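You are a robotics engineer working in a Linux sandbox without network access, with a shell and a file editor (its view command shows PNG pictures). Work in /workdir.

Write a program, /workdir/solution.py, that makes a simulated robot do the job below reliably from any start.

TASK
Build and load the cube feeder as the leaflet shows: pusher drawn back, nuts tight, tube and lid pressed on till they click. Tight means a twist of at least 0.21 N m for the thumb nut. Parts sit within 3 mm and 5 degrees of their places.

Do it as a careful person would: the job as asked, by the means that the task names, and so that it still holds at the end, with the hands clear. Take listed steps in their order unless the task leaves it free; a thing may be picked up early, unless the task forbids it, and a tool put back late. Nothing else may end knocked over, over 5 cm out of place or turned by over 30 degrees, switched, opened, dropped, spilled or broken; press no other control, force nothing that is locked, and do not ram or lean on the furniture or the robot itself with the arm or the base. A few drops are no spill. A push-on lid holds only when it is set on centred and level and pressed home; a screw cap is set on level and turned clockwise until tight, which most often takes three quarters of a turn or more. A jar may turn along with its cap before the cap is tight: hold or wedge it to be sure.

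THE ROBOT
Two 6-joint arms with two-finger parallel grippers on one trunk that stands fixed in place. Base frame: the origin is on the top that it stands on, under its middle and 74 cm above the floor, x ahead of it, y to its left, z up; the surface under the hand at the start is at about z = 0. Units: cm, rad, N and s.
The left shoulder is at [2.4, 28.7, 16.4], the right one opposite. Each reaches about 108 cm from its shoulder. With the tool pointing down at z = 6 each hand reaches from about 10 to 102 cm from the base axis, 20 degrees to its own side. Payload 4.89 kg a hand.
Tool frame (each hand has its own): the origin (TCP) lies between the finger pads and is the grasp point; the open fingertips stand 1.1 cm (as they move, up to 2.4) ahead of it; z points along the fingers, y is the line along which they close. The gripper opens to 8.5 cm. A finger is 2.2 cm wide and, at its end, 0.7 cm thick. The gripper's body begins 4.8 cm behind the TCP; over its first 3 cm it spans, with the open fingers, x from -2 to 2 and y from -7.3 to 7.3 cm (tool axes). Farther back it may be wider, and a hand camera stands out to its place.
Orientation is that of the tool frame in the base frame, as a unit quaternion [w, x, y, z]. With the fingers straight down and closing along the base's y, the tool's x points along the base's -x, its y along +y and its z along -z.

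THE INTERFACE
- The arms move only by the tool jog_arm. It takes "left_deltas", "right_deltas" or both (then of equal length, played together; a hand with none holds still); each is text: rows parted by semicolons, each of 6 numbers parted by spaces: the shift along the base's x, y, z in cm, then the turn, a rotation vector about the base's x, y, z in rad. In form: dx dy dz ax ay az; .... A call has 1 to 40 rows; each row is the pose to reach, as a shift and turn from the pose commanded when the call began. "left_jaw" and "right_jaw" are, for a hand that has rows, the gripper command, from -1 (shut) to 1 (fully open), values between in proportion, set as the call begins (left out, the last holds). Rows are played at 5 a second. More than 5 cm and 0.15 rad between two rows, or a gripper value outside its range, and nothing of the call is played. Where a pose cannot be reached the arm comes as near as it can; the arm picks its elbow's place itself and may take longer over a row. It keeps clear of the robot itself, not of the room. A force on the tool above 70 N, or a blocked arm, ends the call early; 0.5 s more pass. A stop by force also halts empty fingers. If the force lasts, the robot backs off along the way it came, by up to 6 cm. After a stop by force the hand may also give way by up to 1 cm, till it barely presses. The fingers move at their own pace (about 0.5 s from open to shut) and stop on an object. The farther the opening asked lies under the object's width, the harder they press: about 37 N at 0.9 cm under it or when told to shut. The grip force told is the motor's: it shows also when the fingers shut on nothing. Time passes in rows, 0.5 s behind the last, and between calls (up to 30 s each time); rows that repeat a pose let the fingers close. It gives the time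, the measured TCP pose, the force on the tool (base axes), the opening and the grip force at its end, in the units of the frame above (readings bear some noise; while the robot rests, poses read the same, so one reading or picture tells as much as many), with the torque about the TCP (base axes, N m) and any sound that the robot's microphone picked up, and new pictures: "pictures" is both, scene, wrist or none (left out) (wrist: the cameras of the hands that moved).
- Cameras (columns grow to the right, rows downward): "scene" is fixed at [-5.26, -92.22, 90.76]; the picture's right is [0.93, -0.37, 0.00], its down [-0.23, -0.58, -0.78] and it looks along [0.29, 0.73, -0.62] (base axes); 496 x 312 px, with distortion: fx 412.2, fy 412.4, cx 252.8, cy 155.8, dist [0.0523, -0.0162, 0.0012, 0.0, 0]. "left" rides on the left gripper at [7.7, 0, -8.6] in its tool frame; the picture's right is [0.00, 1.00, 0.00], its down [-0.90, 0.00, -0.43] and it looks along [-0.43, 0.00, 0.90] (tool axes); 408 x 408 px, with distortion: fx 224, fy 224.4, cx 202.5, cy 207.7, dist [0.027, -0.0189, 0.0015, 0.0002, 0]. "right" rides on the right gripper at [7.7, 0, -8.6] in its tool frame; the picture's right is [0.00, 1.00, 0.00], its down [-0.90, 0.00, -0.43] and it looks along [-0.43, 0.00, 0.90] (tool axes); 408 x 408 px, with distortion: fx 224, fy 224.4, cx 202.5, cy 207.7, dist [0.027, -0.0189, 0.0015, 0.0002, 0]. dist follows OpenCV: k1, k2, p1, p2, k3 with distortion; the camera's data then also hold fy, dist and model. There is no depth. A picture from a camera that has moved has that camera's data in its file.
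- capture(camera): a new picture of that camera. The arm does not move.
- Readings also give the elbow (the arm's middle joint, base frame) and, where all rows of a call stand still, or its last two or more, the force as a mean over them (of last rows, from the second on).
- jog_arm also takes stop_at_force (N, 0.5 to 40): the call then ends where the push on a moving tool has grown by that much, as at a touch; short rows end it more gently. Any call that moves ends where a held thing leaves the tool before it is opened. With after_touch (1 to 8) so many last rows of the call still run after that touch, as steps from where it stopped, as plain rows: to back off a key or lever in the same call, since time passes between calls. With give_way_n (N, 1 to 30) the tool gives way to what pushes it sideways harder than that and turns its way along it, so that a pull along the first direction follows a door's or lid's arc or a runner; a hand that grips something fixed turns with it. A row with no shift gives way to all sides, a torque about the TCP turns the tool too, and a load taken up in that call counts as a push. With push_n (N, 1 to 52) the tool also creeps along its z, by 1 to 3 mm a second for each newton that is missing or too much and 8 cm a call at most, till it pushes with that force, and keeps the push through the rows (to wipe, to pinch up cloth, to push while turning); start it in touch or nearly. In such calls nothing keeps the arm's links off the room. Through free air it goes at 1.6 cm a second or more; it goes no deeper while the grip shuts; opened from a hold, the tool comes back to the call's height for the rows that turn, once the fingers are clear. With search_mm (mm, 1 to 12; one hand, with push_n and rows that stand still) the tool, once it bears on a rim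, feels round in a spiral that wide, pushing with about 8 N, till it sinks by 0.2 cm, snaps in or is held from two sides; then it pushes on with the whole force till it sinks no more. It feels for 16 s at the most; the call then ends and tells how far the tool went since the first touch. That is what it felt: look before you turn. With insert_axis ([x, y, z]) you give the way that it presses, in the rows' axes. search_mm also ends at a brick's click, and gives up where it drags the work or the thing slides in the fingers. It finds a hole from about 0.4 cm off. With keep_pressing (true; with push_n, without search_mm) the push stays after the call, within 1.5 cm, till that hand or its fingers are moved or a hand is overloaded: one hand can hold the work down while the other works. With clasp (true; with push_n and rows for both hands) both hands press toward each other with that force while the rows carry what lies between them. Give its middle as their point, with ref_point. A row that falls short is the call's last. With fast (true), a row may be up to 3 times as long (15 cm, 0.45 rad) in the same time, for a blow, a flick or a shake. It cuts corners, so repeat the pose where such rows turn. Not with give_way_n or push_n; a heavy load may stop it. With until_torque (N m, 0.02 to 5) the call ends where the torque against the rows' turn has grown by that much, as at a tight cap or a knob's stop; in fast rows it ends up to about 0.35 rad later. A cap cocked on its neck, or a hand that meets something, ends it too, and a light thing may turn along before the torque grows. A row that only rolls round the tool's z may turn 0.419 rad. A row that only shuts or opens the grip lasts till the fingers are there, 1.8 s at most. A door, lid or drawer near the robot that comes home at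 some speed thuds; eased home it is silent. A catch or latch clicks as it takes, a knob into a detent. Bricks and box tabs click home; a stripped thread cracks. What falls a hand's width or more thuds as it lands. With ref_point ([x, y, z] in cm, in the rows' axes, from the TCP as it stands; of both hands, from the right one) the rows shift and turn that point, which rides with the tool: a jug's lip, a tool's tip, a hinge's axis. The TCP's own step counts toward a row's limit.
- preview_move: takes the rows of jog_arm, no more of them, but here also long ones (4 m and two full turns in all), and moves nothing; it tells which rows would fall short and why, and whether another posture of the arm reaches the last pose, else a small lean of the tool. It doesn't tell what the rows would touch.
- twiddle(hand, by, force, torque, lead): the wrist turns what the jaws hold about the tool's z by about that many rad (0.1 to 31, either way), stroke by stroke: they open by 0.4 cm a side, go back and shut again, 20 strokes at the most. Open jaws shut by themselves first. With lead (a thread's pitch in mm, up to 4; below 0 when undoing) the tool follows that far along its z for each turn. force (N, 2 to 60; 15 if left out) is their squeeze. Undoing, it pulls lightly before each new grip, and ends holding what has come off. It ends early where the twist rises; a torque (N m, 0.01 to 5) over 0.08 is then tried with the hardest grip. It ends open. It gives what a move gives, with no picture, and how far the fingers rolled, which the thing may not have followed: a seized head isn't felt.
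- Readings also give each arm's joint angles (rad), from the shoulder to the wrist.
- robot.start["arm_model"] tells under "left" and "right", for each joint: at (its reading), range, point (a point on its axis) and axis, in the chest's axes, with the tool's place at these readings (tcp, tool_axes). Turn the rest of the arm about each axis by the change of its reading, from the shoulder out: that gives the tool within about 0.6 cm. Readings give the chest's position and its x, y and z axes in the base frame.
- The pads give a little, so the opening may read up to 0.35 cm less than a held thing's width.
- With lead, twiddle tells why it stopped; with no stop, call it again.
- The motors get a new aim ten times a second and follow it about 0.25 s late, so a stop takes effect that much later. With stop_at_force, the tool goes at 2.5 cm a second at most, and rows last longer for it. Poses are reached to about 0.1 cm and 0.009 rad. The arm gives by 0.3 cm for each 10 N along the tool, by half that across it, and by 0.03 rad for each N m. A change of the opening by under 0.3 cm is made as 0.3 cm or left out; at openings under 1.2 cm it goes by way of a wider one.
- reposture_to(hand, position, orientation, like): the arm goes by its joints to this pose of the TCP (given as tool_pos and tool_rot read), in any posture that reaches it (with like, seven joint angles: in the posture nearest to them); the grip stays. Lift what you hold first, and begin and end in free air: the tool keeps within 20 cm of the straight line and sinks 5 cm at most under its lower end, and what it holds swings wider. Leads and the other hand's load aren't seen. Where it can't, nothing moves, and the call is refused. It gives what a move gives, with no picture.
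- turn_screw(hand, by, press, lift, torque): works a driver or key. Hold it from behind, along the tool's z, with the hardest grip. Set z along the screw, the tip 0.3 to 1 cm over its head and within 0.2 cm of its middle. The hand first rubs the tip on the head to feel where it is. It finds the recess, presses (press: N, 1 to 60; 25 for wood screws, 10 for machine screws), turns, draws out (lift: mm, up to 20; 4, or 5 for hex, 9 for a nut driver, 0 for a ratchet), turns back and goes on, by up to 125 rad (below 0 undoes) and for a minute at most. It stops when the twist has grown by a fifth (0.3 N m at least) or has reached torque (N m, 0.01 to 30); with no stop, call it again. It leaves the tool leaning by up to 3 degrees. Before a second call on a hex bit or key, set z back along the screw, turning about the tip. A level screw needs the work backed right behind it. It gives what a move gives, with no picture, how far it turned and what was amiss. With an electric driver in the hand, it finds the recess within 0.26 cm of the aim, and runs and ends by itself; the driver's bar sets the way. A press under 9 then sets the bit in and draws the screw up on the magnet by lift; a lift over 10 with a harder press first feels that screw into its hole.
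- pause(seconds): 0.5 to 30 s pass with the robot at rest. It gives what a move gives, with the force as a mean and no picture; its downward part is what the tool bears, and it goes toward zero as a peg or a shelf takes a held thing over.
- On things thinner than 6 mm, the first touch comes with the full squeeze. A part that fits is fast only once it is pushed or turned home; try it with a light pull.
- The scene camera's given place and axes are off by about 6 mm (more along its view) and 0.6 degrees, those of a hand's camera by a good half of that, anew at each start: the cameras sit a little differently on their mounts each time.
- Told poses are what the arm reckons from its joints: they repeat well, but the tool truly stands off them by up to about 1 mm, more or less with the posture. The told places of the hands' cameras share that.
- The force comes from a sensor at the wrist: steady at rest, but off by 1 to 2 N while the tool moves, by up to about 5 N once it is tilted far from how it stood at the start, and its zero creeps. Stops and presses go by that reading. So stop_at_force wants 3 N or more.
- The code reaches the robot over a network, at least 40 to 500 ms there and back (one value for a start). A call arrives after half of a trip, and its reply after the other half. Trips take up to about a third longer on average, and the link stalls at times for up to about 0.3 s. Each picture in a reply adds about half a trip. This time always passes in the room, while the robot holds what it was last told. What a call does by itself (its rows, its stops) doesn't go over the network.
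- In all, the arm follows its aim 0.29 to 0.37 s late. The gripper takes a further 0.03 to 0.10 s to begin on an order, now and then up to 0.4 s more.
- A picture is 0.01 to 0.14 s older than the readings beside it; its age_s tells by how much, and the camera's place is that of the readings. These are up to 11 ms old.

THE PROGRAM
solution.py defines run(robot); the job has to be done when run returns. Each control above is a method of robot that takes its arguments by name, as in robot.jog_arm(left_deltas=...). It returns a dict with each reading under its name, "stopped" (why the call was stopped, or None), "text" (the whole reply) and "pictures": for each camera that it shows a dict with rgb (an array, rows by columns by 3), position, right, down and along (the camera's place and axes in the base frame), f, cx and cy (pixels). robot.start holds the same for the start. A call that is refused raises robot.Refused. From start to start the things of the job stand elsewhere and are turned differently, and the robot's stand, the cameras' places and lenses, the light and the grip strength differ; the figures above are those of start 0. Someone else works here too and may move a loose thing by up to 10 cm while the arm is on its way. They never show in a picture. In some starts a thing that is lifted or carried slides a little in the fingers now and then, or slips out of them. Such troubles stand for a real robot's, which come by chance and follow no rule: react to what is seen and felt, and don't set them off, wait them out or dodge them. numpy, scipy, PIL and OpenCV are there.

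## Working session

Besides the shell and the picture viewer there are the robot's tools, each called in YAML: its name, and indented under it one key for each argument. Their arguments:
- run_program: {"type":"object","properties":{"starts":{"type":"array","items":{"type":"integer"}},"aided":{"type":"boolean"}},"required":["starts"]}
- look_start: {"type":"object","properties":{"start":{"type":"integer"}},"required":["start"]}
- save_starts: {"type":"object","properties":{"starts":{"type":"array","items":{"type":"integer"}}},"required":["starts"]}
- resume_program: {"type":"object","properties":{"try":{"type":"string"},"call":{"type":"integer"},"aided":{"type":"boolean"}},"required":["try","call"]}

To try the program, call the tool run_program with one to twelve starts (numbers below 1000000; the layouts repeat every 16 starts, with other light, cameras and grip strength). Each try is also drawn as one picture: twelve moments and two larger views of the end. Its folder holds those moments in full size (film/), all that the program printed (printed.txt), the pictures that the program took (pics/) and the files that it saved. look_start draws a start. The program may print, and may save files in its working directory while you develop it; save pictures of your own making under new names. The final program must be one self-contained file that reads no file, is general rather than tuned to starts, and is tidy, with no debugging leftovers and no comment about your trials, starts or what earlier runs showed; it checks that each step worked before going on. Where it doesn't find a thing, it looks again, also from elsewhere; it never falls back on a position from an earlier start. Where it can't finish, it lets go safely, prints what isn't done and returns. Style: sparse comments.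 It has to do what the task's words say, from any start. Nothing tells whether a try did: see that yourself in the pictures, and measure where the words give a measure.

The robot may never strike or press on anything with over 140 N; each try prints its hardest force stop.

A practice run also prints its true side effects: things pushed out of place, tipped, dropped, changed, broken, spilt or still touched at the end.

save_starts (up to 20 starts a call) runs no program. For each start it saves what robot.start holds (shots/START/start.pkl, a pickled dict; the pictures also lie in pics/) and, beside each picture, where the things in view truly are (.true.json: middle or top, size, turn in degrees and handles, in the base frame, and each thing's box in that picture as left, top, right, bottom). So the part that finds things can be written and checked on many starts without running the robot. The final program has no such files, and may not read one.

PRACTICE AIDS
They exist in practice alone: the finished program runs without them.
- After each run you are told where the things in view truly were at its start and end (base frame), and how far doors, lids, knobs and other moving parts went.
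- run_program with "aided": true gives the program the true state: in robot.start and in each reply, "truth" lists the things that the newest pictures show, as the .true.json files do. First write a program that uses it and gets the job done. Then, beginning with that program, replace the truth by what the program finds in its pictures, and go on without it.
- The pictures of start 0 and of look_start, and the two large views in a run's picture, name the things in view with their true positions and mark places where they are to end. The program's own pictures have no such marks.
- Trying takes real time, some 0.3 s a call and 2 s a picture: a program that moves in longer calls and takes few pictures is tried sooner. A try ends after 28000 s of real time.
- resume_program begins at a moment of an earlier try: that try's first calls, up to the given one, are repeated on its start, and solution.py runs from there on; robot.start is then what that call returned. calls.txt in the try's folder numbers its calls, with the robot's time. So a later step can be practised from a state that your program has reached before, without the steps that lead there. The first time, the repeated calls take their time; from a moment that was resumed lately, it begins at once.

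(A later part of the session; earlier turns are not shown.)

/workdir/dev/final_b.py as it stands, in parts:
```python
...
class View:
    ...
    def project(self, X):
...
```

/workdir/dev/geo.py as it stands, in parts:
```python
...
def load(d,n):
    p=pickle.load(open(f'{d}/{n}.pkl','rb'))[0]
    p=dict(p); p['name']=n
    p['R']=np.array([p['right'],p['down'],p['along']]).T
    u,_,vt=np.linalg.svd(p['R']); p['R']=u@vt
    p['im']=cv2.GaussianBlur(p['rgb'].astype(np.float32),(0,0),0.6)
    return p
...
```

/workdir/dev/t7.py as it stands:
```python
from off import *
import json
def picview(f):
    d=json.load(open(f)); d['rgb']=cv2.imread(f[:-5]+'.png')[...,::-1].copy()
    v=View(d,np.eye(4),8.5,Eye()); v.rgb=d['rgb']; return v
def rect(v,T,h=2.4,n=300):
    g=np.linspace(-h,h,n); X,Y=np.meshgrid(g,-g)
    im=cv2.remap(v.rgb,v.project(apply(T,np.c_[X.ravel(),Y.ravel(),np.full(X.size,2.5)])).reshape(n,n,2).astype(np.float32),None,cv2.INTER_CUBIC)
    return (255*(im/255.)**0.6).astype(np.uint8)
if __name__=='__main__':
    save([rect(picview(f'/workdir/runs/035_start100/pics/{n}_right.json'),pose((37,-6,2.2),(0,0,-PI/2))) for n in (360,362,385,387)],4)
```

```bash
cd /workdir/dev; sed -n 1,20p p4_task.py; sed -n 550,1010p p4_task.py
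```

```text
# ---------------------------------------------------------------- the job

ORDER = ("pusher", "bridge", "first nut", "second nut", "tube", "red cube", "yellow cube", "green cube", "lid")
PUSHER_BACK, PUSHER_ENTRY, PUSHER_GAP = -3.9, 0.55, 0.36
LID_DEPTH, OUTLET_X = 0.8, 5.35
CUBE_SHIFT, CUBE_TURN = 0.26, np.radians(4.2)
MOST_FAILURES = 14
NUT_WIDTH, RUN_DOWN, NUT_TWIST, LEAST_TWIST = 2.9, 25.0, 0.31, 0.26
CLOSE_UPS = ((-1, 4.5, 15), (-8, -4.5, 15))
FEEDER_LEVELS = BOARD_TOP + np.array([FLOOR, 2.3, BLOCK_TOP, SOCKET_TOP, DECK + TUBE_HEIGHT])
PLATE_SPOTS = [(x, y, FLOOR + 1) for x in (-7, -4, 6.5) for y in (-4, 4)] + [(5.2, 0, FLOOR + 1)]
LEVEL = (1, 1, 0.001, 1e-4, 1e-4, 0.2)


def note(*words):
    print(*words)


class Builder(Handler):
    """Puts each part in its place."""

    stroke = 0.0  # how far the pusher has to go forward to square the lowest cube
    nudged = askew = False

    def home_of(self, part):
        chute = self.bench.base @ pose((CHUTE_X, 0, 0))
        if part.shape is PUSHER:
            return self.bench.base @ pose((PUSHER_BACK, 0, FLOOR))
        if part.shape is BRIDGE:
            return chute @ pose((0, 0, BLOCK_TOP))
        if part.shape is NUT:
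            return chute @ pose((0, STUD_Y if part.name == "first nut" else -STUD_Y, DECK))
        if part.shape is TUBE:
            return self.parts["bridge"].pose @ pose((0, 0, DECK - BLOCK_TOP))
        if part.shape is LID:
            return self.parts["tube"].pose @ pose((0, 0, TUBE_HEIGHT - LID_DEPTH))
        return chute @ pose((0, 0, FLOOR + CUBE_SIZE * (ORDER.index(part.name) - ORDER.index("red cube"))))

    def place_of(self, part):
        """Where the hand brings the part, and how far above that it first comes near other parts."""
        if part.shape is PUSHER:
            return self.home_of(part) @ pose((PUSHER_ENTRY, 0, 0)), BLOCK_TOP - FLOOR
        if part.shape is CUBE:
            return self.parts["tube"].pose @ pose((0, 0, TUBE_HEIGHT - 1.3)), 1.3
        entries = {BRIDGE: STUD_TOP - BLOCK_TOP, NUT: STUD_TOP - DECK, TUBE: SOCKET_TOP - DECK, LID: LID_DEPTH}
        return self.home_of(part), entries[part.shape]

    def fitting_plan(self, arm, part):
        """The best grasp that both takes the part where it lies and puts it in its place."""
        if tilt_of(part.pose) > 0.07:
            return None
        place, options = self.place_of(part)[0], []
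        for grasp in fitting_grasps(part):
            tool = part.pose @ grasp.tool
            room = self.grasp_room(part, grasp, part.pose)
            if room > 0:
                options.append((room + 0.6 * grasp.play + 0.15 * np.cos(yaw_of(tool @ DOWN)), grasp, tool))
        for _, grasp, tool in sorted(options, key=lambda o: -o[0]):
            if not self.reachable(arm, tool):
                continue
            ends = []
            for S in (S for S in part.symmetries if S[2, 2] > 0.9):
                end = place @ S @ grasp.tool
                q = arm.solve(end)
                if q is not None and self.bench.gap(apply(shifted(end, UP), HAND_BODY), part).min() > 1:
                    ends.append((arm.roll_sign * q[-1] if part.shape is NUT else abs(yaw_of(end @ DOWN)), S, end))
            if part.shape is NUT and len(ends) < 10:
                return None
            if ends:
                return grasp, min(ends, key=lambda e: e[0])[1]
        return None

    def lies_in_place(self, part):
        """Whether a loose part already stands in its place, though maybe not home."""
        home = self.home_of(part)
        x, y, z = apply(inv(home), part.middle) - part.shape.middle
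        turn = tilt_of(part.pose) if part.shape is NUT else turn_apart(part, part.pose, home)
        return abs(x) < (5 if part.shape is PUSHER else 0.3) and abs(y) < 0.3 and z < 0.9 and turn < 0.1

    def arm_for(self, part):
        arms = self.arms_near(part.middle, -6 if part.shape in (PUSHER, BRIDGE, NUT) else 6)
        for plan in (self.fitting_plan, self.moving_plan):
            for arm in arms:
                if plan(arm, part):
                    return arm
        return arms[0]

    def fetch(self, part):
        """Brings the part to its place, after setting it straight if need be; gives the arm and its goal."""
        self.round_up(part)
        self.overlook(self.arm_for(part), part)
        self.round_up(part)
        for _ in range(5):
            arm = self.arm_for(part)
            views = self.examine(arm, part)
            plan, in_place = self.fitting_plan(arm, part), self.lies_in_place(part)
            if plan:
                self.pick(arm, part, plan[0], views)
                if in_place:
                    return arm, shifted(arm.tool, (self.place_of(part)[0] - arm.tool @ arm.grip)[2, 3] * UP)
                self.lift(arm)
                return arm, self.line_up(arm, plan[1])
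            moved = not in_place and self.relocate(arm, part, views)
            if not moved and self.arm_for(part) is arm and not self.make_room(part):
                break
        if not self.lies_in_place(part):
            self.dislodge(part)
        self.doubt(part)
        raise Trouble(f"the {part.name} lies where it cannot be taken")

    def make_room(self, part):
        """Moves the part's nearest loose neighbour away."""
        others = [p for p in self.loose_parts() if p is not part and p.pose is not None]
        other = min(others, key=lambda p: norm(p.middle - part.middle), default=None)
        if other is None or norm(other.middle - part.middle) > other.shape.radius + part.shape.radius + 3:
            return False
        arm = self.arm_for(other)
        return self.relocate(arm, other, self.examine(arm, other))

    def line_up(self, arm, symmetry):
        """Brings the held part to just above its place, by a picture that shows both."""
        part = arm.part
        for _ in range(2):
            place, entry = self.place_of(part)
            self.travel(arm, shifted(place @ symmetry, (entry + max(arm.overlap + 0.3, 1.3)) * UP) @ inv(arm.grip))
            view = arm.look()
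            self.check_grip(arm, view)
            held = [(part.shape, view.tool @ arm.grip)]
            if self.track_base([view], held):
                break
            self.find_base(arm)
        else:
            raise Trouble("the feeder base is not where it was")
        if part.shape is TUBE:
            self.track(self.parts["bridge"], [view], held)
        elif part.shape in (CUBE, LID) and not self.track(self.parts["tube"], [view], held) and part.failures < 3:
            self.parts["tube"].done = False
            raise Trouble("the tube is not where it was")
        place, entry = self.place_of(part)
        goal = place @ symmetry @ inv(arm.grip)
        arm.settle(shifted(goal, (entry + 0.45) * UP), arm.grip[:3, 3])
        return goal

    def slide_in(self, arm, goal, force, slack):
        """Lowers the held part into its place, feeling for the way in if it catches."""
        arm.feel(shifted(goal, -0.3 * UP), 4, 0.25)
        note("lowered", (arm.tool[:3, 3] - goal[:3, 3]).round(2), arm.force)
        for options in ({}, {"search_mm": 3}):
            if arm.tool[2, 3] > goal[2, 3] + slack:
                arm.press(force, **options)
                note("pressed", options, (arm.tool[:3, 3] - goal[:3, 3]).round(2), arm.force)
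            if arm.tool[2, 3] > goal[2, 3] + slack and arm.force[2] < force / 2:
                arm.feel(placed(arm.tool, (*arm.tool[:2, 3], goal[2, 3] - 0.3)), 4, 0.25)
                note("lowered again", (arm.tool[:3, 3] - goal[:3, 3]).round(2), arm.force)
        if arm.tool[2, 3] > goal[2, 3] + slack or not arm.holding:
            raise Trouble(f"the {arm.part.name} did not go in")

    def seat_pusher(self, arm, goal):
        self.slide_in(arm, goal, 6, 1.0)
        if arm.tool[2, 3] > goal[2, 3] + 0.2:  # it rubs on a wall: let it sink by itself
            arm.set_width(arm.grasp.width + 0.7)
            arm.feel(goal, 4, 0.25)
            arm.set_width(0)
            note("let sink", (arm.tool[:3, 3] - goal[:3, 3]).round(2), arm.force, arm.width)
        arm.move(shifted(arm.tool, 0.07 * UP))
        forward, home = self.bench.base[:3, 0], self.home_of(arm.part)
        if self.stroke:
            ahead = (inv(home) @ arm.tool @ arm.grip)[0, 3]
            arm.feel(shifted(arm.tool, (self.stroke - ahead) * forward), 8, 0.12)
            note("stroke", round(self.stroke, 2), round(ahead, 2), apply(inv(self.bench.base), (arm.tool @ arm.grip)[:3, 3]).round(2), arm.force)
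            self.stroke = 0.0
        for force in (3, 5, 7):
            ahead = (inv(home) @ arm.tool @ arm.grip)[0, 3]
            if ahead > 0.08:
                arm.feel(shifted(arm.tool, -(ahead + 0.3) * forward), force, 0.12)
                note("drawn back", apply(inv(self.bench.base), (arm.tool @ arm.grip)[:3, 3]).round(2), arm.force)

    def seat_bridge(self, arm, goal):
        self.slide_in(arm, goal, 9, 0.3)

    def seat_nut(self, arm, goal):
        self.slide_in(arm, shifted(goal, 0.65 * UP), 5, 0.3)
        arm.roll(arm.roll_left(), push_n=3, until_torque=0.22)
        note("started", (arm.tool[:3, 3] - goal[:3, 3]).round(2), arm.force)

    def clicks(self):
        """How many push fits were heard to take and have not popped since."""
        return sum(arm.clicks for arm in self.arms.values())

    def check_clicks(self):
        """After a pop, the uppermost push fit has to be pressed on again."""
        fast = [part for part in (self.parts["tube"], self.parts["lid"]) if part.fast]
        if fast and self.clicks() < len(fast):
            fast[-1].fitted = fast[-1].fast = fast[-1].done = False

    def snap_in(self, arm, goal):
        self.slide_in(arm, goal, 9, 0.55)
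        for force in (27, 34, 42):
            arm.press(force, 1.6)
            note("pressed home", (arm.tool[:3, 3] - goal[:3, 3]).round(2), arm.force)
            if self.clicks() >= (2 if arm.part.shape is LID else 1):
                arm.part.fast = True
                arm.back_off(0.02 * max(arm.force[2], 0))
                return
        raise Trouble(f"the {arm.part.name} did not click")

    def seat_cube(self, arm, goal):
        if arm.feel(goal, 4, 0.25) and arm.tool[2, 3] > goal[2, 3] + 0.4:
            self.slide_in(arm, goal, 6, 0.4)
        for width in (CUBE_SIZE - 0.15, CUBE_SIZE + 0.25):  # let go gently, it falls without a spin
            arm.set_width(width)

    def over_nut(self, part, turn, tips):
        """The tool on the nut's axis, its fingertips at this height over the base's foot."""
        return shifted(self.home_of(part) @ rot_z(turn) @ DOWN, (tips - DECK + reach_of(NUT_WIDTH)) * UP)

    def run_down(self, arm, part):
        """Spins the nut with a light grip, the fingertips above the socket, till it bears."""
        point = self.over_nut(part, 0, SOCKET_TOP + 0.18)[:3, 3]
        if norm(arm.tool[:3, 3] - point) > 0.6:
            self.travel(arm, placed(DOWN, point + 2 * UP), 4.4)
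            arm.move(placed(DOWN, point), stride=0.6)
        stroke, turned = 5.75, 0.0
        for _ in range(10):
            arm.roll(min(arm.roll_left() - stroke, 0), width=4.0)
            left = arm.roll_left()
            stopped = arm.roll(stroke, point - arm.tool[:3, 3], NUT_WIDTH - 0.4, until_torque=0.12)["stopped"]
            turned += left - arm.roll_left()
            note("stroke", (arm.tool[:3, 3] - point).round(2), arm.force, round(arm.twist, 2), arm.width, round(left - arm.roll_left(), 1), round(turned, 1))
            if abs(arm.width - NUT_WIDTH) > 0.25:
                arm.set_width(4.4)
                self.lose(part)
                raise Trouble(f"the {part.name} is not on its stud")
            if stopped and (turned > RUN_DOWN or left - arm.roll_left() < 1.5):
                return

    def wrench(self, arm, part):
        """Turns the nut in small steps with a deep, hard grip beside the socket; gives the twist that it bore."""
        starts = [self.over_nut(part, side * PI / 2 + 0.2, DECK + 0.65) for side in (1, -1)]
        starts = [(arm.solve(T, 0, 0.6), T) for T in starts]
        starts = [(abs(q[-1] - arm.joints[-1]), T) for q, T in starts if q is not None]
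        if not starts:
            raise Trouble(f"the {part.name} is out of reach")
        start, best = min(starts, key=lambda s: s[0])[1], 0.0
        arm.set_width(NUT_WIDTH + 0.8)
        arm.roll(arm.roll_sign * (arm.inverse(start)[-1] - arm.joints[-1]), 0.3 * UP, NUT_WIDTH + 0.8)
        for stroke in range(4):
            arm.settle(shifted(start, (0.6 if stroke == 0 else 0) * UP), tolerance=0.06)
            if stroke == 0 and arm.feel(start, 5, 0.25) and arm.tool[2, 3] > start[2, 3] + 0.2:
                raise Trouble(f"the fingers met something beside the {part.name}")
            zero, twists = arm.steady_twist(), []
            arm.set_width(0)
            while len(twists) < 6 and max(twists, default=0) < NUT_TWIST:
                arm.play([np.r_[0, 0, 0, 0.075 * arm.tool[:3, 2]]] * 2)
                twists.append(arm.twist - zero)
            best = max(best, *twists)
            note("wrenched", round(zero, 2), np.round(twists, 2), arm.force, arm.width)
            arm.set_width(NUT_WIDTH + 0.8)
            if not 0.07 < best < NUT_TWIST:
                break
        arm.move(shifted(arm.tool, 0.6 * UP))
        return best

    def tighten(self, arm, part):
        self.take_turn(arm)
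        for _ in range(3):
            self.run_down(arm, part)
            if self.wrench(arm, part) > LEAST_TWIST:
                part.fast = True
                return
        part.fitted = part.fast
        raise Trouble(f"the {part.name} does not come tight")

    def confirm(self, arm, part):
        """Sees whether the part sits in its place."""
        top = apply(self.home_of(part), part.shape.corners)[:, 2].max()
        aim = apply(part.pose, (-4, 0, 0)) if part.shape is PUSHER else part.middle
        offsets = [(-1, 4, 15), (-2, -4, 15)] if part.shape is PUSHER else CLOSE_UPS
        views = self.look_at(arm, (*aim[:2], top), offsets, (0, 1.3, -1.3)[part.failures % 3])
        self.check_base(arm, views, strict=True)
        home, blockers = self.home_of(part), self.bench.assembly(part)
        spread = (1, 0.02, 0.01, 0.002, 0.002, 0.01) if part.shape is PUSHER else (1, 1, 0.5, 0.05, 0.05, 0.3)
        T = align(part.shape, home, views, (6, 5, 4, 3, 2, 1.5, 1.2), spread, axes=home[:3, :3], blockers=blockers)
        score, error = support(part.shape, T, views, blockers=blockers), inv(home) @ T
        share = coverage(part, home, views, self.blockers_for(part))
        turn = tilt_of(error) if part.shape is NUT else norm(turn_between(home, T))
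        note("confirm", part.name, round(score, 2), round(share, 2), error[:3, 3].round(2), np.degrees([tilt_of(error), yaw_of(error)]).round(1))
        felt = part.fast and share > 0.3 and part.failures > 1  # the click or the twist outweighs a poor picture
        if not felt and (score < 0.45 or norm(error[:2, 3]) > 0.28 or abs(error[2, 3]) > 0.35 or turn > 0.08):
            if not part.fast or share < 0.1:
                self.lose(part)
                part.pose = T if score > 0.6 else None
            raise Trouble(f"the {part.name} does not sit in its place")
        self.track(part, views)

    def confirm_cube(self, arm, part):
        """Looks down the tube at how deep the cube lies."""
        views = self.look_at(arm, apply(self.parts["tube"].pose, (0, 0, TUBE_HEIGHT)), [(0, 2.2, 14), (0, -2.2, 14)])
        self.check_base(arm, views, strict=True)
        face = shifted(self.home_of(part), CUBE_SIZE * UP)
        rim = self.parts["tube"].pose[2, 3] + TUBE_HEIGHT - face[2, 3]
        match, height = face_height(views, face, part.colour, np.arange(-1, rim + 2.8, 0.1))
        note("confirm", part.name, round(match, 2), round(height, 2))
        if match < 0.5 or height > rim + 0.3:
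            self.lose(part)
            raise Trouble(f"the {part.name} is not in the tube")
        if part.name == "red cube" and height < 1.6:
            self.square_up(part, height > 0.45, *cube_misfit(views, self.home_of(part), self.bench.assembly(part)))
        elif height > 0.6:
            self.work_pusher(0)
            raise Trouble(f"the {part.name} has stuck on its way down")

    def work_pusher(self, stroke):
        """Has the pusher moved forward by so much and drawn back again."""
        self.stroke = stroke
        self.parts["pusher"].fitted = self.parts["pusher"].done = False

    def square_up(self, part, tipped, ahead, aside, turn):
        """The lowest cube may bounce as it lands; fingertips push it back, the pusher forward and square."""
        ahead = 1.0 if tipped else ahead
        shift, turned = np.hypot(ahead, aside), abs(turn) > CUBE_TURN
        self.askew = shift > 0.3 or abs(turn) > np.radians(5)
        if not tipped and (part.failures > 6 or not (turned or shift > CUBE_SHIFT)):
            return
        wedged = ahead > 0.4 and self.nudged
        self.nudged = ahead > 0.13 and not wedged and (
            self.nudge_back(part, ahead) or self.askew and not tipped and self.shove_back())
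        if self.nudged:
            raise Trouble(f"the {part.name} had bounced toward the outlet")
        if wedged or tipped:
            self.work_pusher(0.75)
        elif turned and ahead < 0.2:
            self.work_pusher(PUSHER_GAP + np.clip(ahead + 0.25, 0.05, 0.2))
        elif ahead < -0.14:
            self.work_pusher(PUSHER_GAP - 0.06)
        else:
            return
        raise Trouble(f"the {part.name} lies askew before the pusher")

    def nudge_back(self, part, ahead):
        """Pushes the lowest cube back under the tube with the shut fingertips, if the hand can get there."""
        behind_fingers = hand_points(0)[hand_points(0)[:, 2] < -1.5]
        for lean, arm, sense in itertools.product((0.85, 0.75, 0.62), self.arms_near(part.middle), (1, -1)):
            tip = (CHUTE_X + CUBE_SIZE / 2 + 1.1 * np.cos(lean), 0, FLOOR + 0.17 + 1.1 * np.sin(lean))
            end = self.bench.base @ Grasp(tip, sense * Y_AXIS, 0, -apply(rot_y(lean), UP), 0).tool
            start = shifted(end, (ahead + 0.5) * self.bench.base[:3, 0])
            if all(min(self.bench.room(T, behind_fingers)) > 0.1 and self.reachable(arm, T) for T in (start, end)):
                self.take_turn(arm)
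                self.travel(arm, start @ pose((0, 0, -4)), 0)
                if not arm.feel(start, 4):
                    arm.settle(start, (0, 0, reach_of(0)))
                    arm.feel(end, 3, 0.12)
                    note("nudged", lean, sense, (arm.tool[:3, 3] - end[:3, 3]).round(2), arm.force)
                    arm.move(start, stride=1.0)
                arm.back_off(4)
                return True
        return False

    def shove_back(self):
        """Pushes the lowest cube back with the face of a loose one, held by its outer edge."""
        cubes = [part for part in self.loose_parts() if part.shape is CUBE and part.pose is not None]
        outlet = pose((OUTLET_X, 0, FLOOR))
        for sense, part, arm, S in itertools.product((-1, 1), cubes, self.arms.values(), spins(4)):
            grasp, T = Grasp((1.22, 0, 1.9), sense * Y_AXIS, CUBE_SIZE, -apply(rot_y(0.2), UP), 0.4), part.pose @ S
            if tilt_of(T) < 0.07 and self.grasp_room(part, grasp, T) > 0 and self.reachable(arm, T @ grasp.tool):
                end = self.bench.base @ outlet @ grasp.tool
                if min(self.bench.room(end, HAND_BODY)) > 0.3 and self.reachable(arm, end):
                    break
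        else:
            return False
        views = self.examine(arm, part)
        part.pose = min((part.pose @ S for S in spins(4)), key=lambda P: norm(turn_between(P, T)))
        self.pick(arm, part, grasp, views)
        self.lift(arm)
        self.check_grip(arm, arm.look())
        self.travel(arm, shifted(self.bench.base @ outlet, 3 * UP) @ inv(arm.grip))
        self.track_base([arm.look()], [(CUBE, arm.tool @ arm.grip)])
        start = self.bench.base @ outlet @ inv(arm.grip)
        arm.settle(shifted(start, UP), arm.grip[:3, 3])
        self.slide_in(arm, start, 4, 0.3)
        start = shifted(arm.tool, 0.08 * UP)
        arm.move(start)
        arm.feel(shifted(start, (CHUTE_X + CUBE_SIZE - OUTLET_X) * self.bench.base[:3, 0]), 3, 0.12)
        note("shoved", apply(inv(self.bench.base), (arm.tool @ arm.grip)[:3, 3]).round(2), arm.force)
        arm.move(start, stride=0.5)
        self.lift(arm)
        self.put_aside(arm)
        return True

    def fit(self, part):
        if not part.fitted:
            arm, goal = self.fetch(part)
            {PUSHER: self.seat_pusher, BRIDGE: self.seat_bridge, NUT: self.seat_nut, TUBE: self.snap_in,
             CUBE: self.seat_cube, LID: self.snap_in}[part.shape](arm, goal)
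            part.pose, part.fitted, arm.part = self.home_of(part), True, None
            if part.shape is not NUT:
                self.release(arm)
        if part.shape is NUT:
            self.tighten(self.busy, part)
            self.busy.back_off(3)
        (self.confirm_cube if part.shape is CUBE else self.confirm)(self.busy, part)

    def recover(self):
        """Gets the hand free and empty after a step went wrong."""
        arm = self.busy
        if arm is None:
            return
        if arm.part is not None:
            arm.set_width(0)
            if not arm.holding:
                part, arm.part = arm.part, None
                self.lose(part, arm.tool[:3, 3])
                if part.shape is CUBE and self.bench.on_feeder(part.last_seen):
                    part.pose, part.fitted = self.home_of(part), True  # it may have fallen into the tube
        if arm.tool[2, 3] < 25:
            arm.back_off(4)
        if arm.part is not None:
            self.put_aside(arm)

    def attempt(self, step, *arguments):
        """Gives what went wrong, if anything did."""
        try:
            if self.upset:
                self.recover()
            step(*arguments)
            self.upset = None
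        except Exception as trouble:
            print(f"Setback: {trouble}.")
            note("TROUBLE", repr(trouble))
            self.upset = trouble
        return self.upset

    def build(self):
        if all(self.attempt(self.take_stock) for _ in range(3)):
            return
        steps = [self.parts[name] for name in ORDER]
        while not all(part.done for part in steps):
            part = next(part for part in steps if not part.done)
            if self.attempt(self.fit, part):
                part.failures += 1
                if part.failures > MOST_FAILURES:
                    return
            else:
                part.done = True
                if part.shape in (TUBE, LID):
                    self.parts["pusher"].done = False  # to be looked at once more
            self.check_clicks()

    def withdraw(self):
        """Leaves both hands empty and clear of the work."""
        arm = self.busy
        if arm is None:
            return
        if all(self.attempt(lambda: None) for _ in range(2)) and arm.part is not None:
            with contextlib.suppress(Trouble):
                arm.feel(placed(arm.tool, (*arm.tool[:2, 3], 0)), 4)
            with contextlib.suppress(Trouble):
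                self.release(arm)
        with contextlib.suppress(Trouble):
            self.travel(arm, arm.rest)


def run(robot):
    builder = Builder(robot)
    builder.build()
    cause = builder.upset
    builder.withdraw()
    undone = [name for name in ORDER if not builder.parts[name].done]
    if builder.askew:
        print("The red cube lies askew in the channel and could not be pushed straight.")
    print(f"Not done: {', '.join(undone)}. Stopped because {cause}." if undone else "The feeder is built and loaded.")
```

```bash
cd /workdir; sed -n 335,440p runs/045_start117/calls.txt | cut -c1-200
```

```text
335 797.3 s jog_arm
336 799.0 s jog_arm
337 800.6 s jog_arm
338 802.9 s jog_arm
339 803.3 s capture
340 805.2 s jog_arm
341 805.5 s capture
342 809.4 s jog_arm
343 809.8 s capture
344 814.2 s jog_arm
345 814.5 s capture
346 816.8 s jog_arm
347 817.2 s capture
348 826.1 s jog_arm
349 826.5 s capture
350 829.5 s jog_arm
351 830.8 s jog_arm
352 832.5 s jog_arm
353 834.2 s jog_arm
354 835.9 s jog_arm
355 839.0 s jog_arm
356 839.4 s capture
357 842.8 s jog_arm
358 844.5 s jog_arm
359 846.2 s jog_arm
360 850.4 s jog_arm
361 850.8 s capture
362 853.1 s jog_arm
363 853.5 s capture
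364 858.7 s jog_arm
365 859.1 s capture
366 862.1 s jog_arm
367 863.8 s jog_arm
368 866.1 s jog_arm
369 867.8 s jog_arm
370 871.5 s jog_arm
371 871.8 s capture
372 873.9 s jog_arm
373 876.2 s jog_arm
374 878.9 s jog_arm
375 880.1 s jog_arm
376 882.2 s jog_arm
377 883.9 s jog_arm
378 886.2 s jog_arm
379 886.6 s capture
380 889.0 s jog_arm
381 889.3 s capture
382 893.0 s jog_arm
383 893.4 s capture
384 895.5 s jog_arm
385 895.9 s capture
386 900.9 s jog_arm
```

```bash
cd /workdir; python3 - <<'E'
import json,glob,numpy as np,cv2
fs=sorted(glob.glob('runs/045_start117/pics/*_right.json'))
ims=[]
for f in fs:
    n=int(f.split('/')[-1][:3])
    if n<300: continue
    d=json.load(open(f))
    print(n,np.round(d['position'],1),np.round(d['along'],2))
    im=cv2.imread(f[:-5]+'.png'); im=cv2.resize(im,(204,204),interpolation=cv2.INTER_AREA)
    cv2.putText(im,str(n),(3,14),0,0.5,(0,0,255),1); ims.append(im)
while len(ims)%7: ims.append(ims[0]*0)
cv2.imwrite('m.png',np.vstack([np.hstack(ims[i:i+7]) for i in range(0,len(ims),7)]))
E
grep -n "def cube_misfit" -A45 dev/p2_vision.py
```

```text
310 [ 28.5 -33.5  34. ] [ 0.43 -0.   -0.9 ]
312 [ 30.9 -38.3  18.7] [ 0.43 -0.   -0.9 ]
314 [ 24.  -47.3  18.6] [ 0.43  0.01 -0.9 ]
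316 [ 24.1 -42.4  17.1] [ 0.43 -0.02 -0.9 ]
323 [ 29.2 -16.   26.1] [ 0.43 -0.   -0.9 ]
331 [ 36.9 -14.   26.2] [ 0.43  0.01 -0.9 ]
333 [ 36.9 -18.2  26.3] [ 0.43 -0.   -0.9 ]
335 [ 39.4 -12.6  34.2] [ 0.43 -0.   -0.9 ]
337 [47.  -7.1 18.8] [ 0.43  0.   -0.9 ]
339 [ 40.2 -16.   18.9] [ 0.43  0.   -0.9 ]
341 [44.6 -4.6 17.1] [ 0.2  -0.38 -0.9 ]
348 [ 29.2 -16.   26.2] [ 0.43 -0.   -0.9 ]
360 [ 36.8 -13.8  26.2] [ 0.43 -0.01 -0.9 ]
362 [ 36.9 -18.3  26.3] [ 0.43  0.   -0.9 ]
364 [ 36.6 -33.1  34. ] [ 0.43 -0.   -0.9 ]
366 [ 43.1 -37.5  18.7] [ 0.43 -0.   -0.9 ]
369 [ 36.  -46.6  18.7] [ 0.43  0.   -0.9 ]
371 [ 37.  -45.3  17.2] [ 0.39  0.18 -0.9 ]
379 [ 29.3 -15.9  26. ] [ 0.43 -0.01 -0.9 ]
387 [ 36.9 -13.9  26.3] [ 0.43  0.   -0.9 ]
389 [ 36.9 -18.3  26.2] [ 0.43  0.   -0.9 ]
392 [ 40.7 -32.9  33.8] [ 0.43 -0.   -0.9 ]
394 [ 45.5 -41.7  18.5] [ 0.12  0.41 -0.9 ]
396 [ 52.4 -50.9  18.5] [ 0.11  0.42 -0.9 ]
398 [ 51.8 -36.1  17.4] [-0.12 -0.31 -0.94]
405 [ 43.9 -29.4  15.3] [ 0.   -0.43 -0.9 ]
410 [ 43.1 -32.6  18.6] [ 0.43 -0.   -0.9 ]
413 [ 36.  -41.6  18.6] [ 0.43  0.   -0.9 ]
415 [ 36.2 -37.   15.7] [ 0.43 -0.   -0.9 ]
421 [ 29.2 -16.   24.5] [ 0.43 -0.   -0.9 ]
429 [ 36.  -11.5  28.8] [ 0.43 -0.   -0.9 ]
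431 [ 28.9 -20.6  28.9] [ 0.43  0.   -0.9 ]
433 [35.9 -2.9 22.2] [ 0.43 -0.   -0.9 ]
435 [ 34.8 -11.   22.1] [ 0.43  0.   -0.9 ]
438:def cube_misfit(views, T, blockers):
439-    """How far ahead of T, aside and turned a cube lies, by its upper face; far ahead if its dimple is hidden."""
440-    spots = np.array(list(itertools.product(np.arange(-0.4, 1.1, 0.02), np.arange(-0.3, 0.31, 0.02), [0])))
441-    found = []
442-    for view in views:
443-        circles = [apply(T, spots[:, None] + circle(0, 0, r, CUBE_SIZE)) for r in (0.46, 0.27)]
444-        uvs = [view.project(X.reshape(-1, 3)).reshape(len(spots), -1, 2).astype(np.float32) for X in circles]
445-        ring, core = (cv2.remap(view.image.mean(2), uv, None, cv2.INTER_LINEAR) for uv in uvs)
446-        contrast = np.sort(ring)[:, :4].mean(1) / core.mean(1)
447-        found.append((contrast.max(), spots[contrast.argmax()]))
448-    best = max(contrast for contrast, _ in found)
449-    if best < 1.3:
450-        return 1.7, 0.0, 0.0
451-    dimple = np.mean([spot for contrast, spot in found if contrast > 0.8 * best], 0)
452-    spread = (0.02, 0.02, 0.02, 1e-3, 1e-3, 0.2)
453-    fit = align(CUBE, T @ pose(dimple), views, (2.5, 2, 1.5, 1.2, 1.2), spread, blockers=blockers)
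454-    note("misfit", round(best, 2), dimple[:2].round(2), round(np.degrees(yaw_of(inv(T) @ fit)), 1))
455-    return dimple[0], dimple[1], yaw_of(inv(T) @ fit)
456-
457-
458-def calibrate(eye, shape, T, views, height_spread):
459-    """Fits the camera's mount and lens scale along with the pose of a thing seen from several sides."""
460-    anchor = T
461-    spread = np.r_[3, 3, height_spread, 0.01, 0.01, 1, 0.5, 0.5, 0.7, 0.01, 0.01, 0.01, 0.003]
462-    for reach in (18, 12, 8, 5, 4, 3, 2, 1.5, 1.2, 1.2):
463-        pivot, rows = apply(T, shape.middle), []
464-        for view in views:
465-            X, offset, weight, slope, radial = measure(view, shape, T, reach)
466-            if reach > 6:
467-                offset = visible_edges(view, shape, T, (), False)[2] @ best_shift(view, shape, T, reach)
468-                weight = np.full(len(X), 0.1)
469-            own_slope, Y = slope @ view.camera[:3, :3], apply(inv(view.camera), X)
470-            rows.append((np.c_[slope, np.cross(X - pivot, slope), -own_slope, -np.cross(Y, own_slope), radial],
471-                         offset, 0.1 * weight))
472-        pull = np.r_[apply(anchor, shape.middle) - pivot, turn_between(T, anchor),
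473-                     -eye.mount[:3, 3], turn_between(eye.mount, np.eye(4)), 1 - eye.zoom]
474-        step = robust_step(*map(np.concatenate, zip(*rows)), reach, np.diag(1 / spread ** 2), pull)
475-        T = nudged(T, pivot, step)
476-        eye.mount = eye.mount @ pose(step[6:9], step[9:12])
477-        eye.zoom += step[12]
478-    return T
479-
480-
481-# ---------------------------------------------------------------- maps of the bench
482-
483-CELL = 0.4
```

View /workdir/m.png

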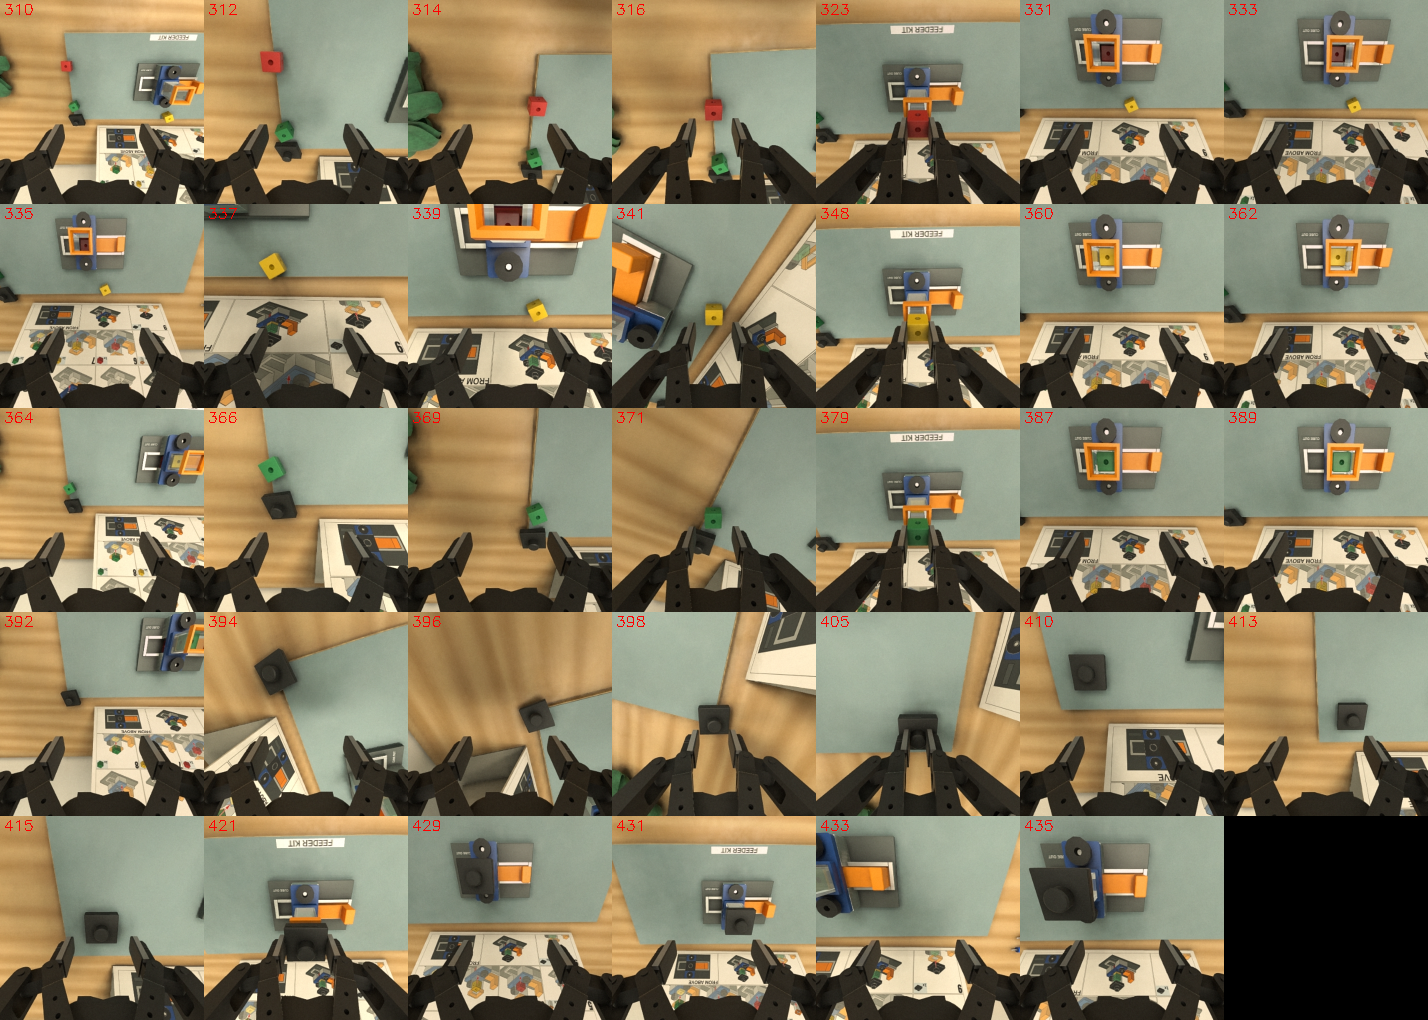

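```bash
cd /workdir/dev; cat off.py | head -40; cat lib.py | head -40; python3 - <<'E'
from t7 import *
import json
vs=[picview(f'/workdir/runs/045_start117/pics/{n}_right.json') for n in (331,333,360,362,364,387,389,392)]
ims=[]
for v in vs:
    im=v.rgb
    ims.append(im)
out=[]
for v,n in zip(vs,(331,333,360,362,364,387,389,392)):
    c=v.project(np.array([[36.9,-16.6,4.7]]))[0].astype(int)
    x0,y0=int(np.clip(c[0]-50,0,308)),int(np.clip(c[1]-50,0,308))
    im=cv2.resize(v.rgb[y0:y0+100,x0:x0+100],(350,350),interpolation=cv2.INTER_CUBIC)
    out.append((255*(im/255.)**0.6).astype(np.uint8))
cv2.imwrite('/workdir/m.png',np.vstack([np.hstack(out[:4]),np.hstack(out[4:])])[...,::-1])
E
```

```text
from lib import *
exec(open('/workdir/dev/p4_task.py').read())
import time
np.set_printoptions(suppress=True,precision=2,linewidth=170)
class FakeRobot:
    class Refused(Exception): pass
    def __init__(s):
        s.start=pickle.load(open(sorted(glob.glob('/workdir/shots/*/start.pkl'))[0],'rb'))
_d=open('/workdir/dev/dbg.py').read(); _pk=pickle
exec(_d[_d.index('def load_state'):_d.index('def _wrap')])
def state(run,c): 
    b=load_state(FakeRobot(),f'{rundir(run)}/c{c}.state'); return b
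def states(run): return sorted(int(os.path.basename(f)[1:-6]) for f in glob.glob(rundir(run)+'/c*.state'))
import sys,pickle,glob,os
exec(open('/workdir/dev/p1_geometry.py').read()); exec(open('/workdir/dev/p2_vision.py').read()); exec(open('/workdir/dev/p3_motion.py').read())
_E={}
def loadv(run,n,fresh=False):
    side,pic,tool,width,mount,zoom,tint=pickle.load(open(f'{run}/v{n:03d}.pkl','rb'))
    e=Eye(); e.mount,e.zoom,e.tint=mount,zoom,tint
    if fresh: e=_E.setdefault((run,side),Eye())
    v=View(pic,tool,width,e); v.rgb=np.asarray(pic['rgb']); v.side=side; return v
def fits(run):
    out=[]
    try:
        with open(f'{run}/fits.pkl','rb') as f:
            while True: out.append(pickle.load(f))
    except (EOFError,FileNotFoundError): pass
    return out
def overlay(v,items,S=3,crop=None,held=True):
    im=cv2.resize(v.rgb,None,fx=S,fy=S,interpolation=cv2.INTER_CUBIC).copy()
    cols=[(255,0,255),(0,255,0),(255,255,0),(0,255,255),(255,0,0)]
    for k,(sh,T) in enumerate(items):
        X,uv,n=visible_edges(v,sh,T,[],held)
        for p in uv: cv2.circle(im,tuple(np.round((p+.5)*S-.5).astype(int)),1,cols[k%5],-1)
    if crop: im=im[crop[1]*S:crop[3]*S,crop[0]*S:crop[2]*S]
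    return im
def save(ims,cols=2,path='/workdir/m.png'):
    h=max(i.shape[0] for i in ims); w=max(i.shape[1] for i in ims); rows=(len(ims)+cols-1)//cols
    o=np.zeros((rows*h,cols*w,3),np.uint8)
    for k,i in enumerate(ims): o[k//cols*h:k//cols*h+i.shape[0],k%cols*w:k%cols*w+i.shape[1]]=i
    cv2.imwrite(path,o[...,::-1])
def rundir(a):
    return a if os.path.isdir(a) else sorted(glob.glob(f'/workdir/runs/{a}*'))[0]
note=print
```

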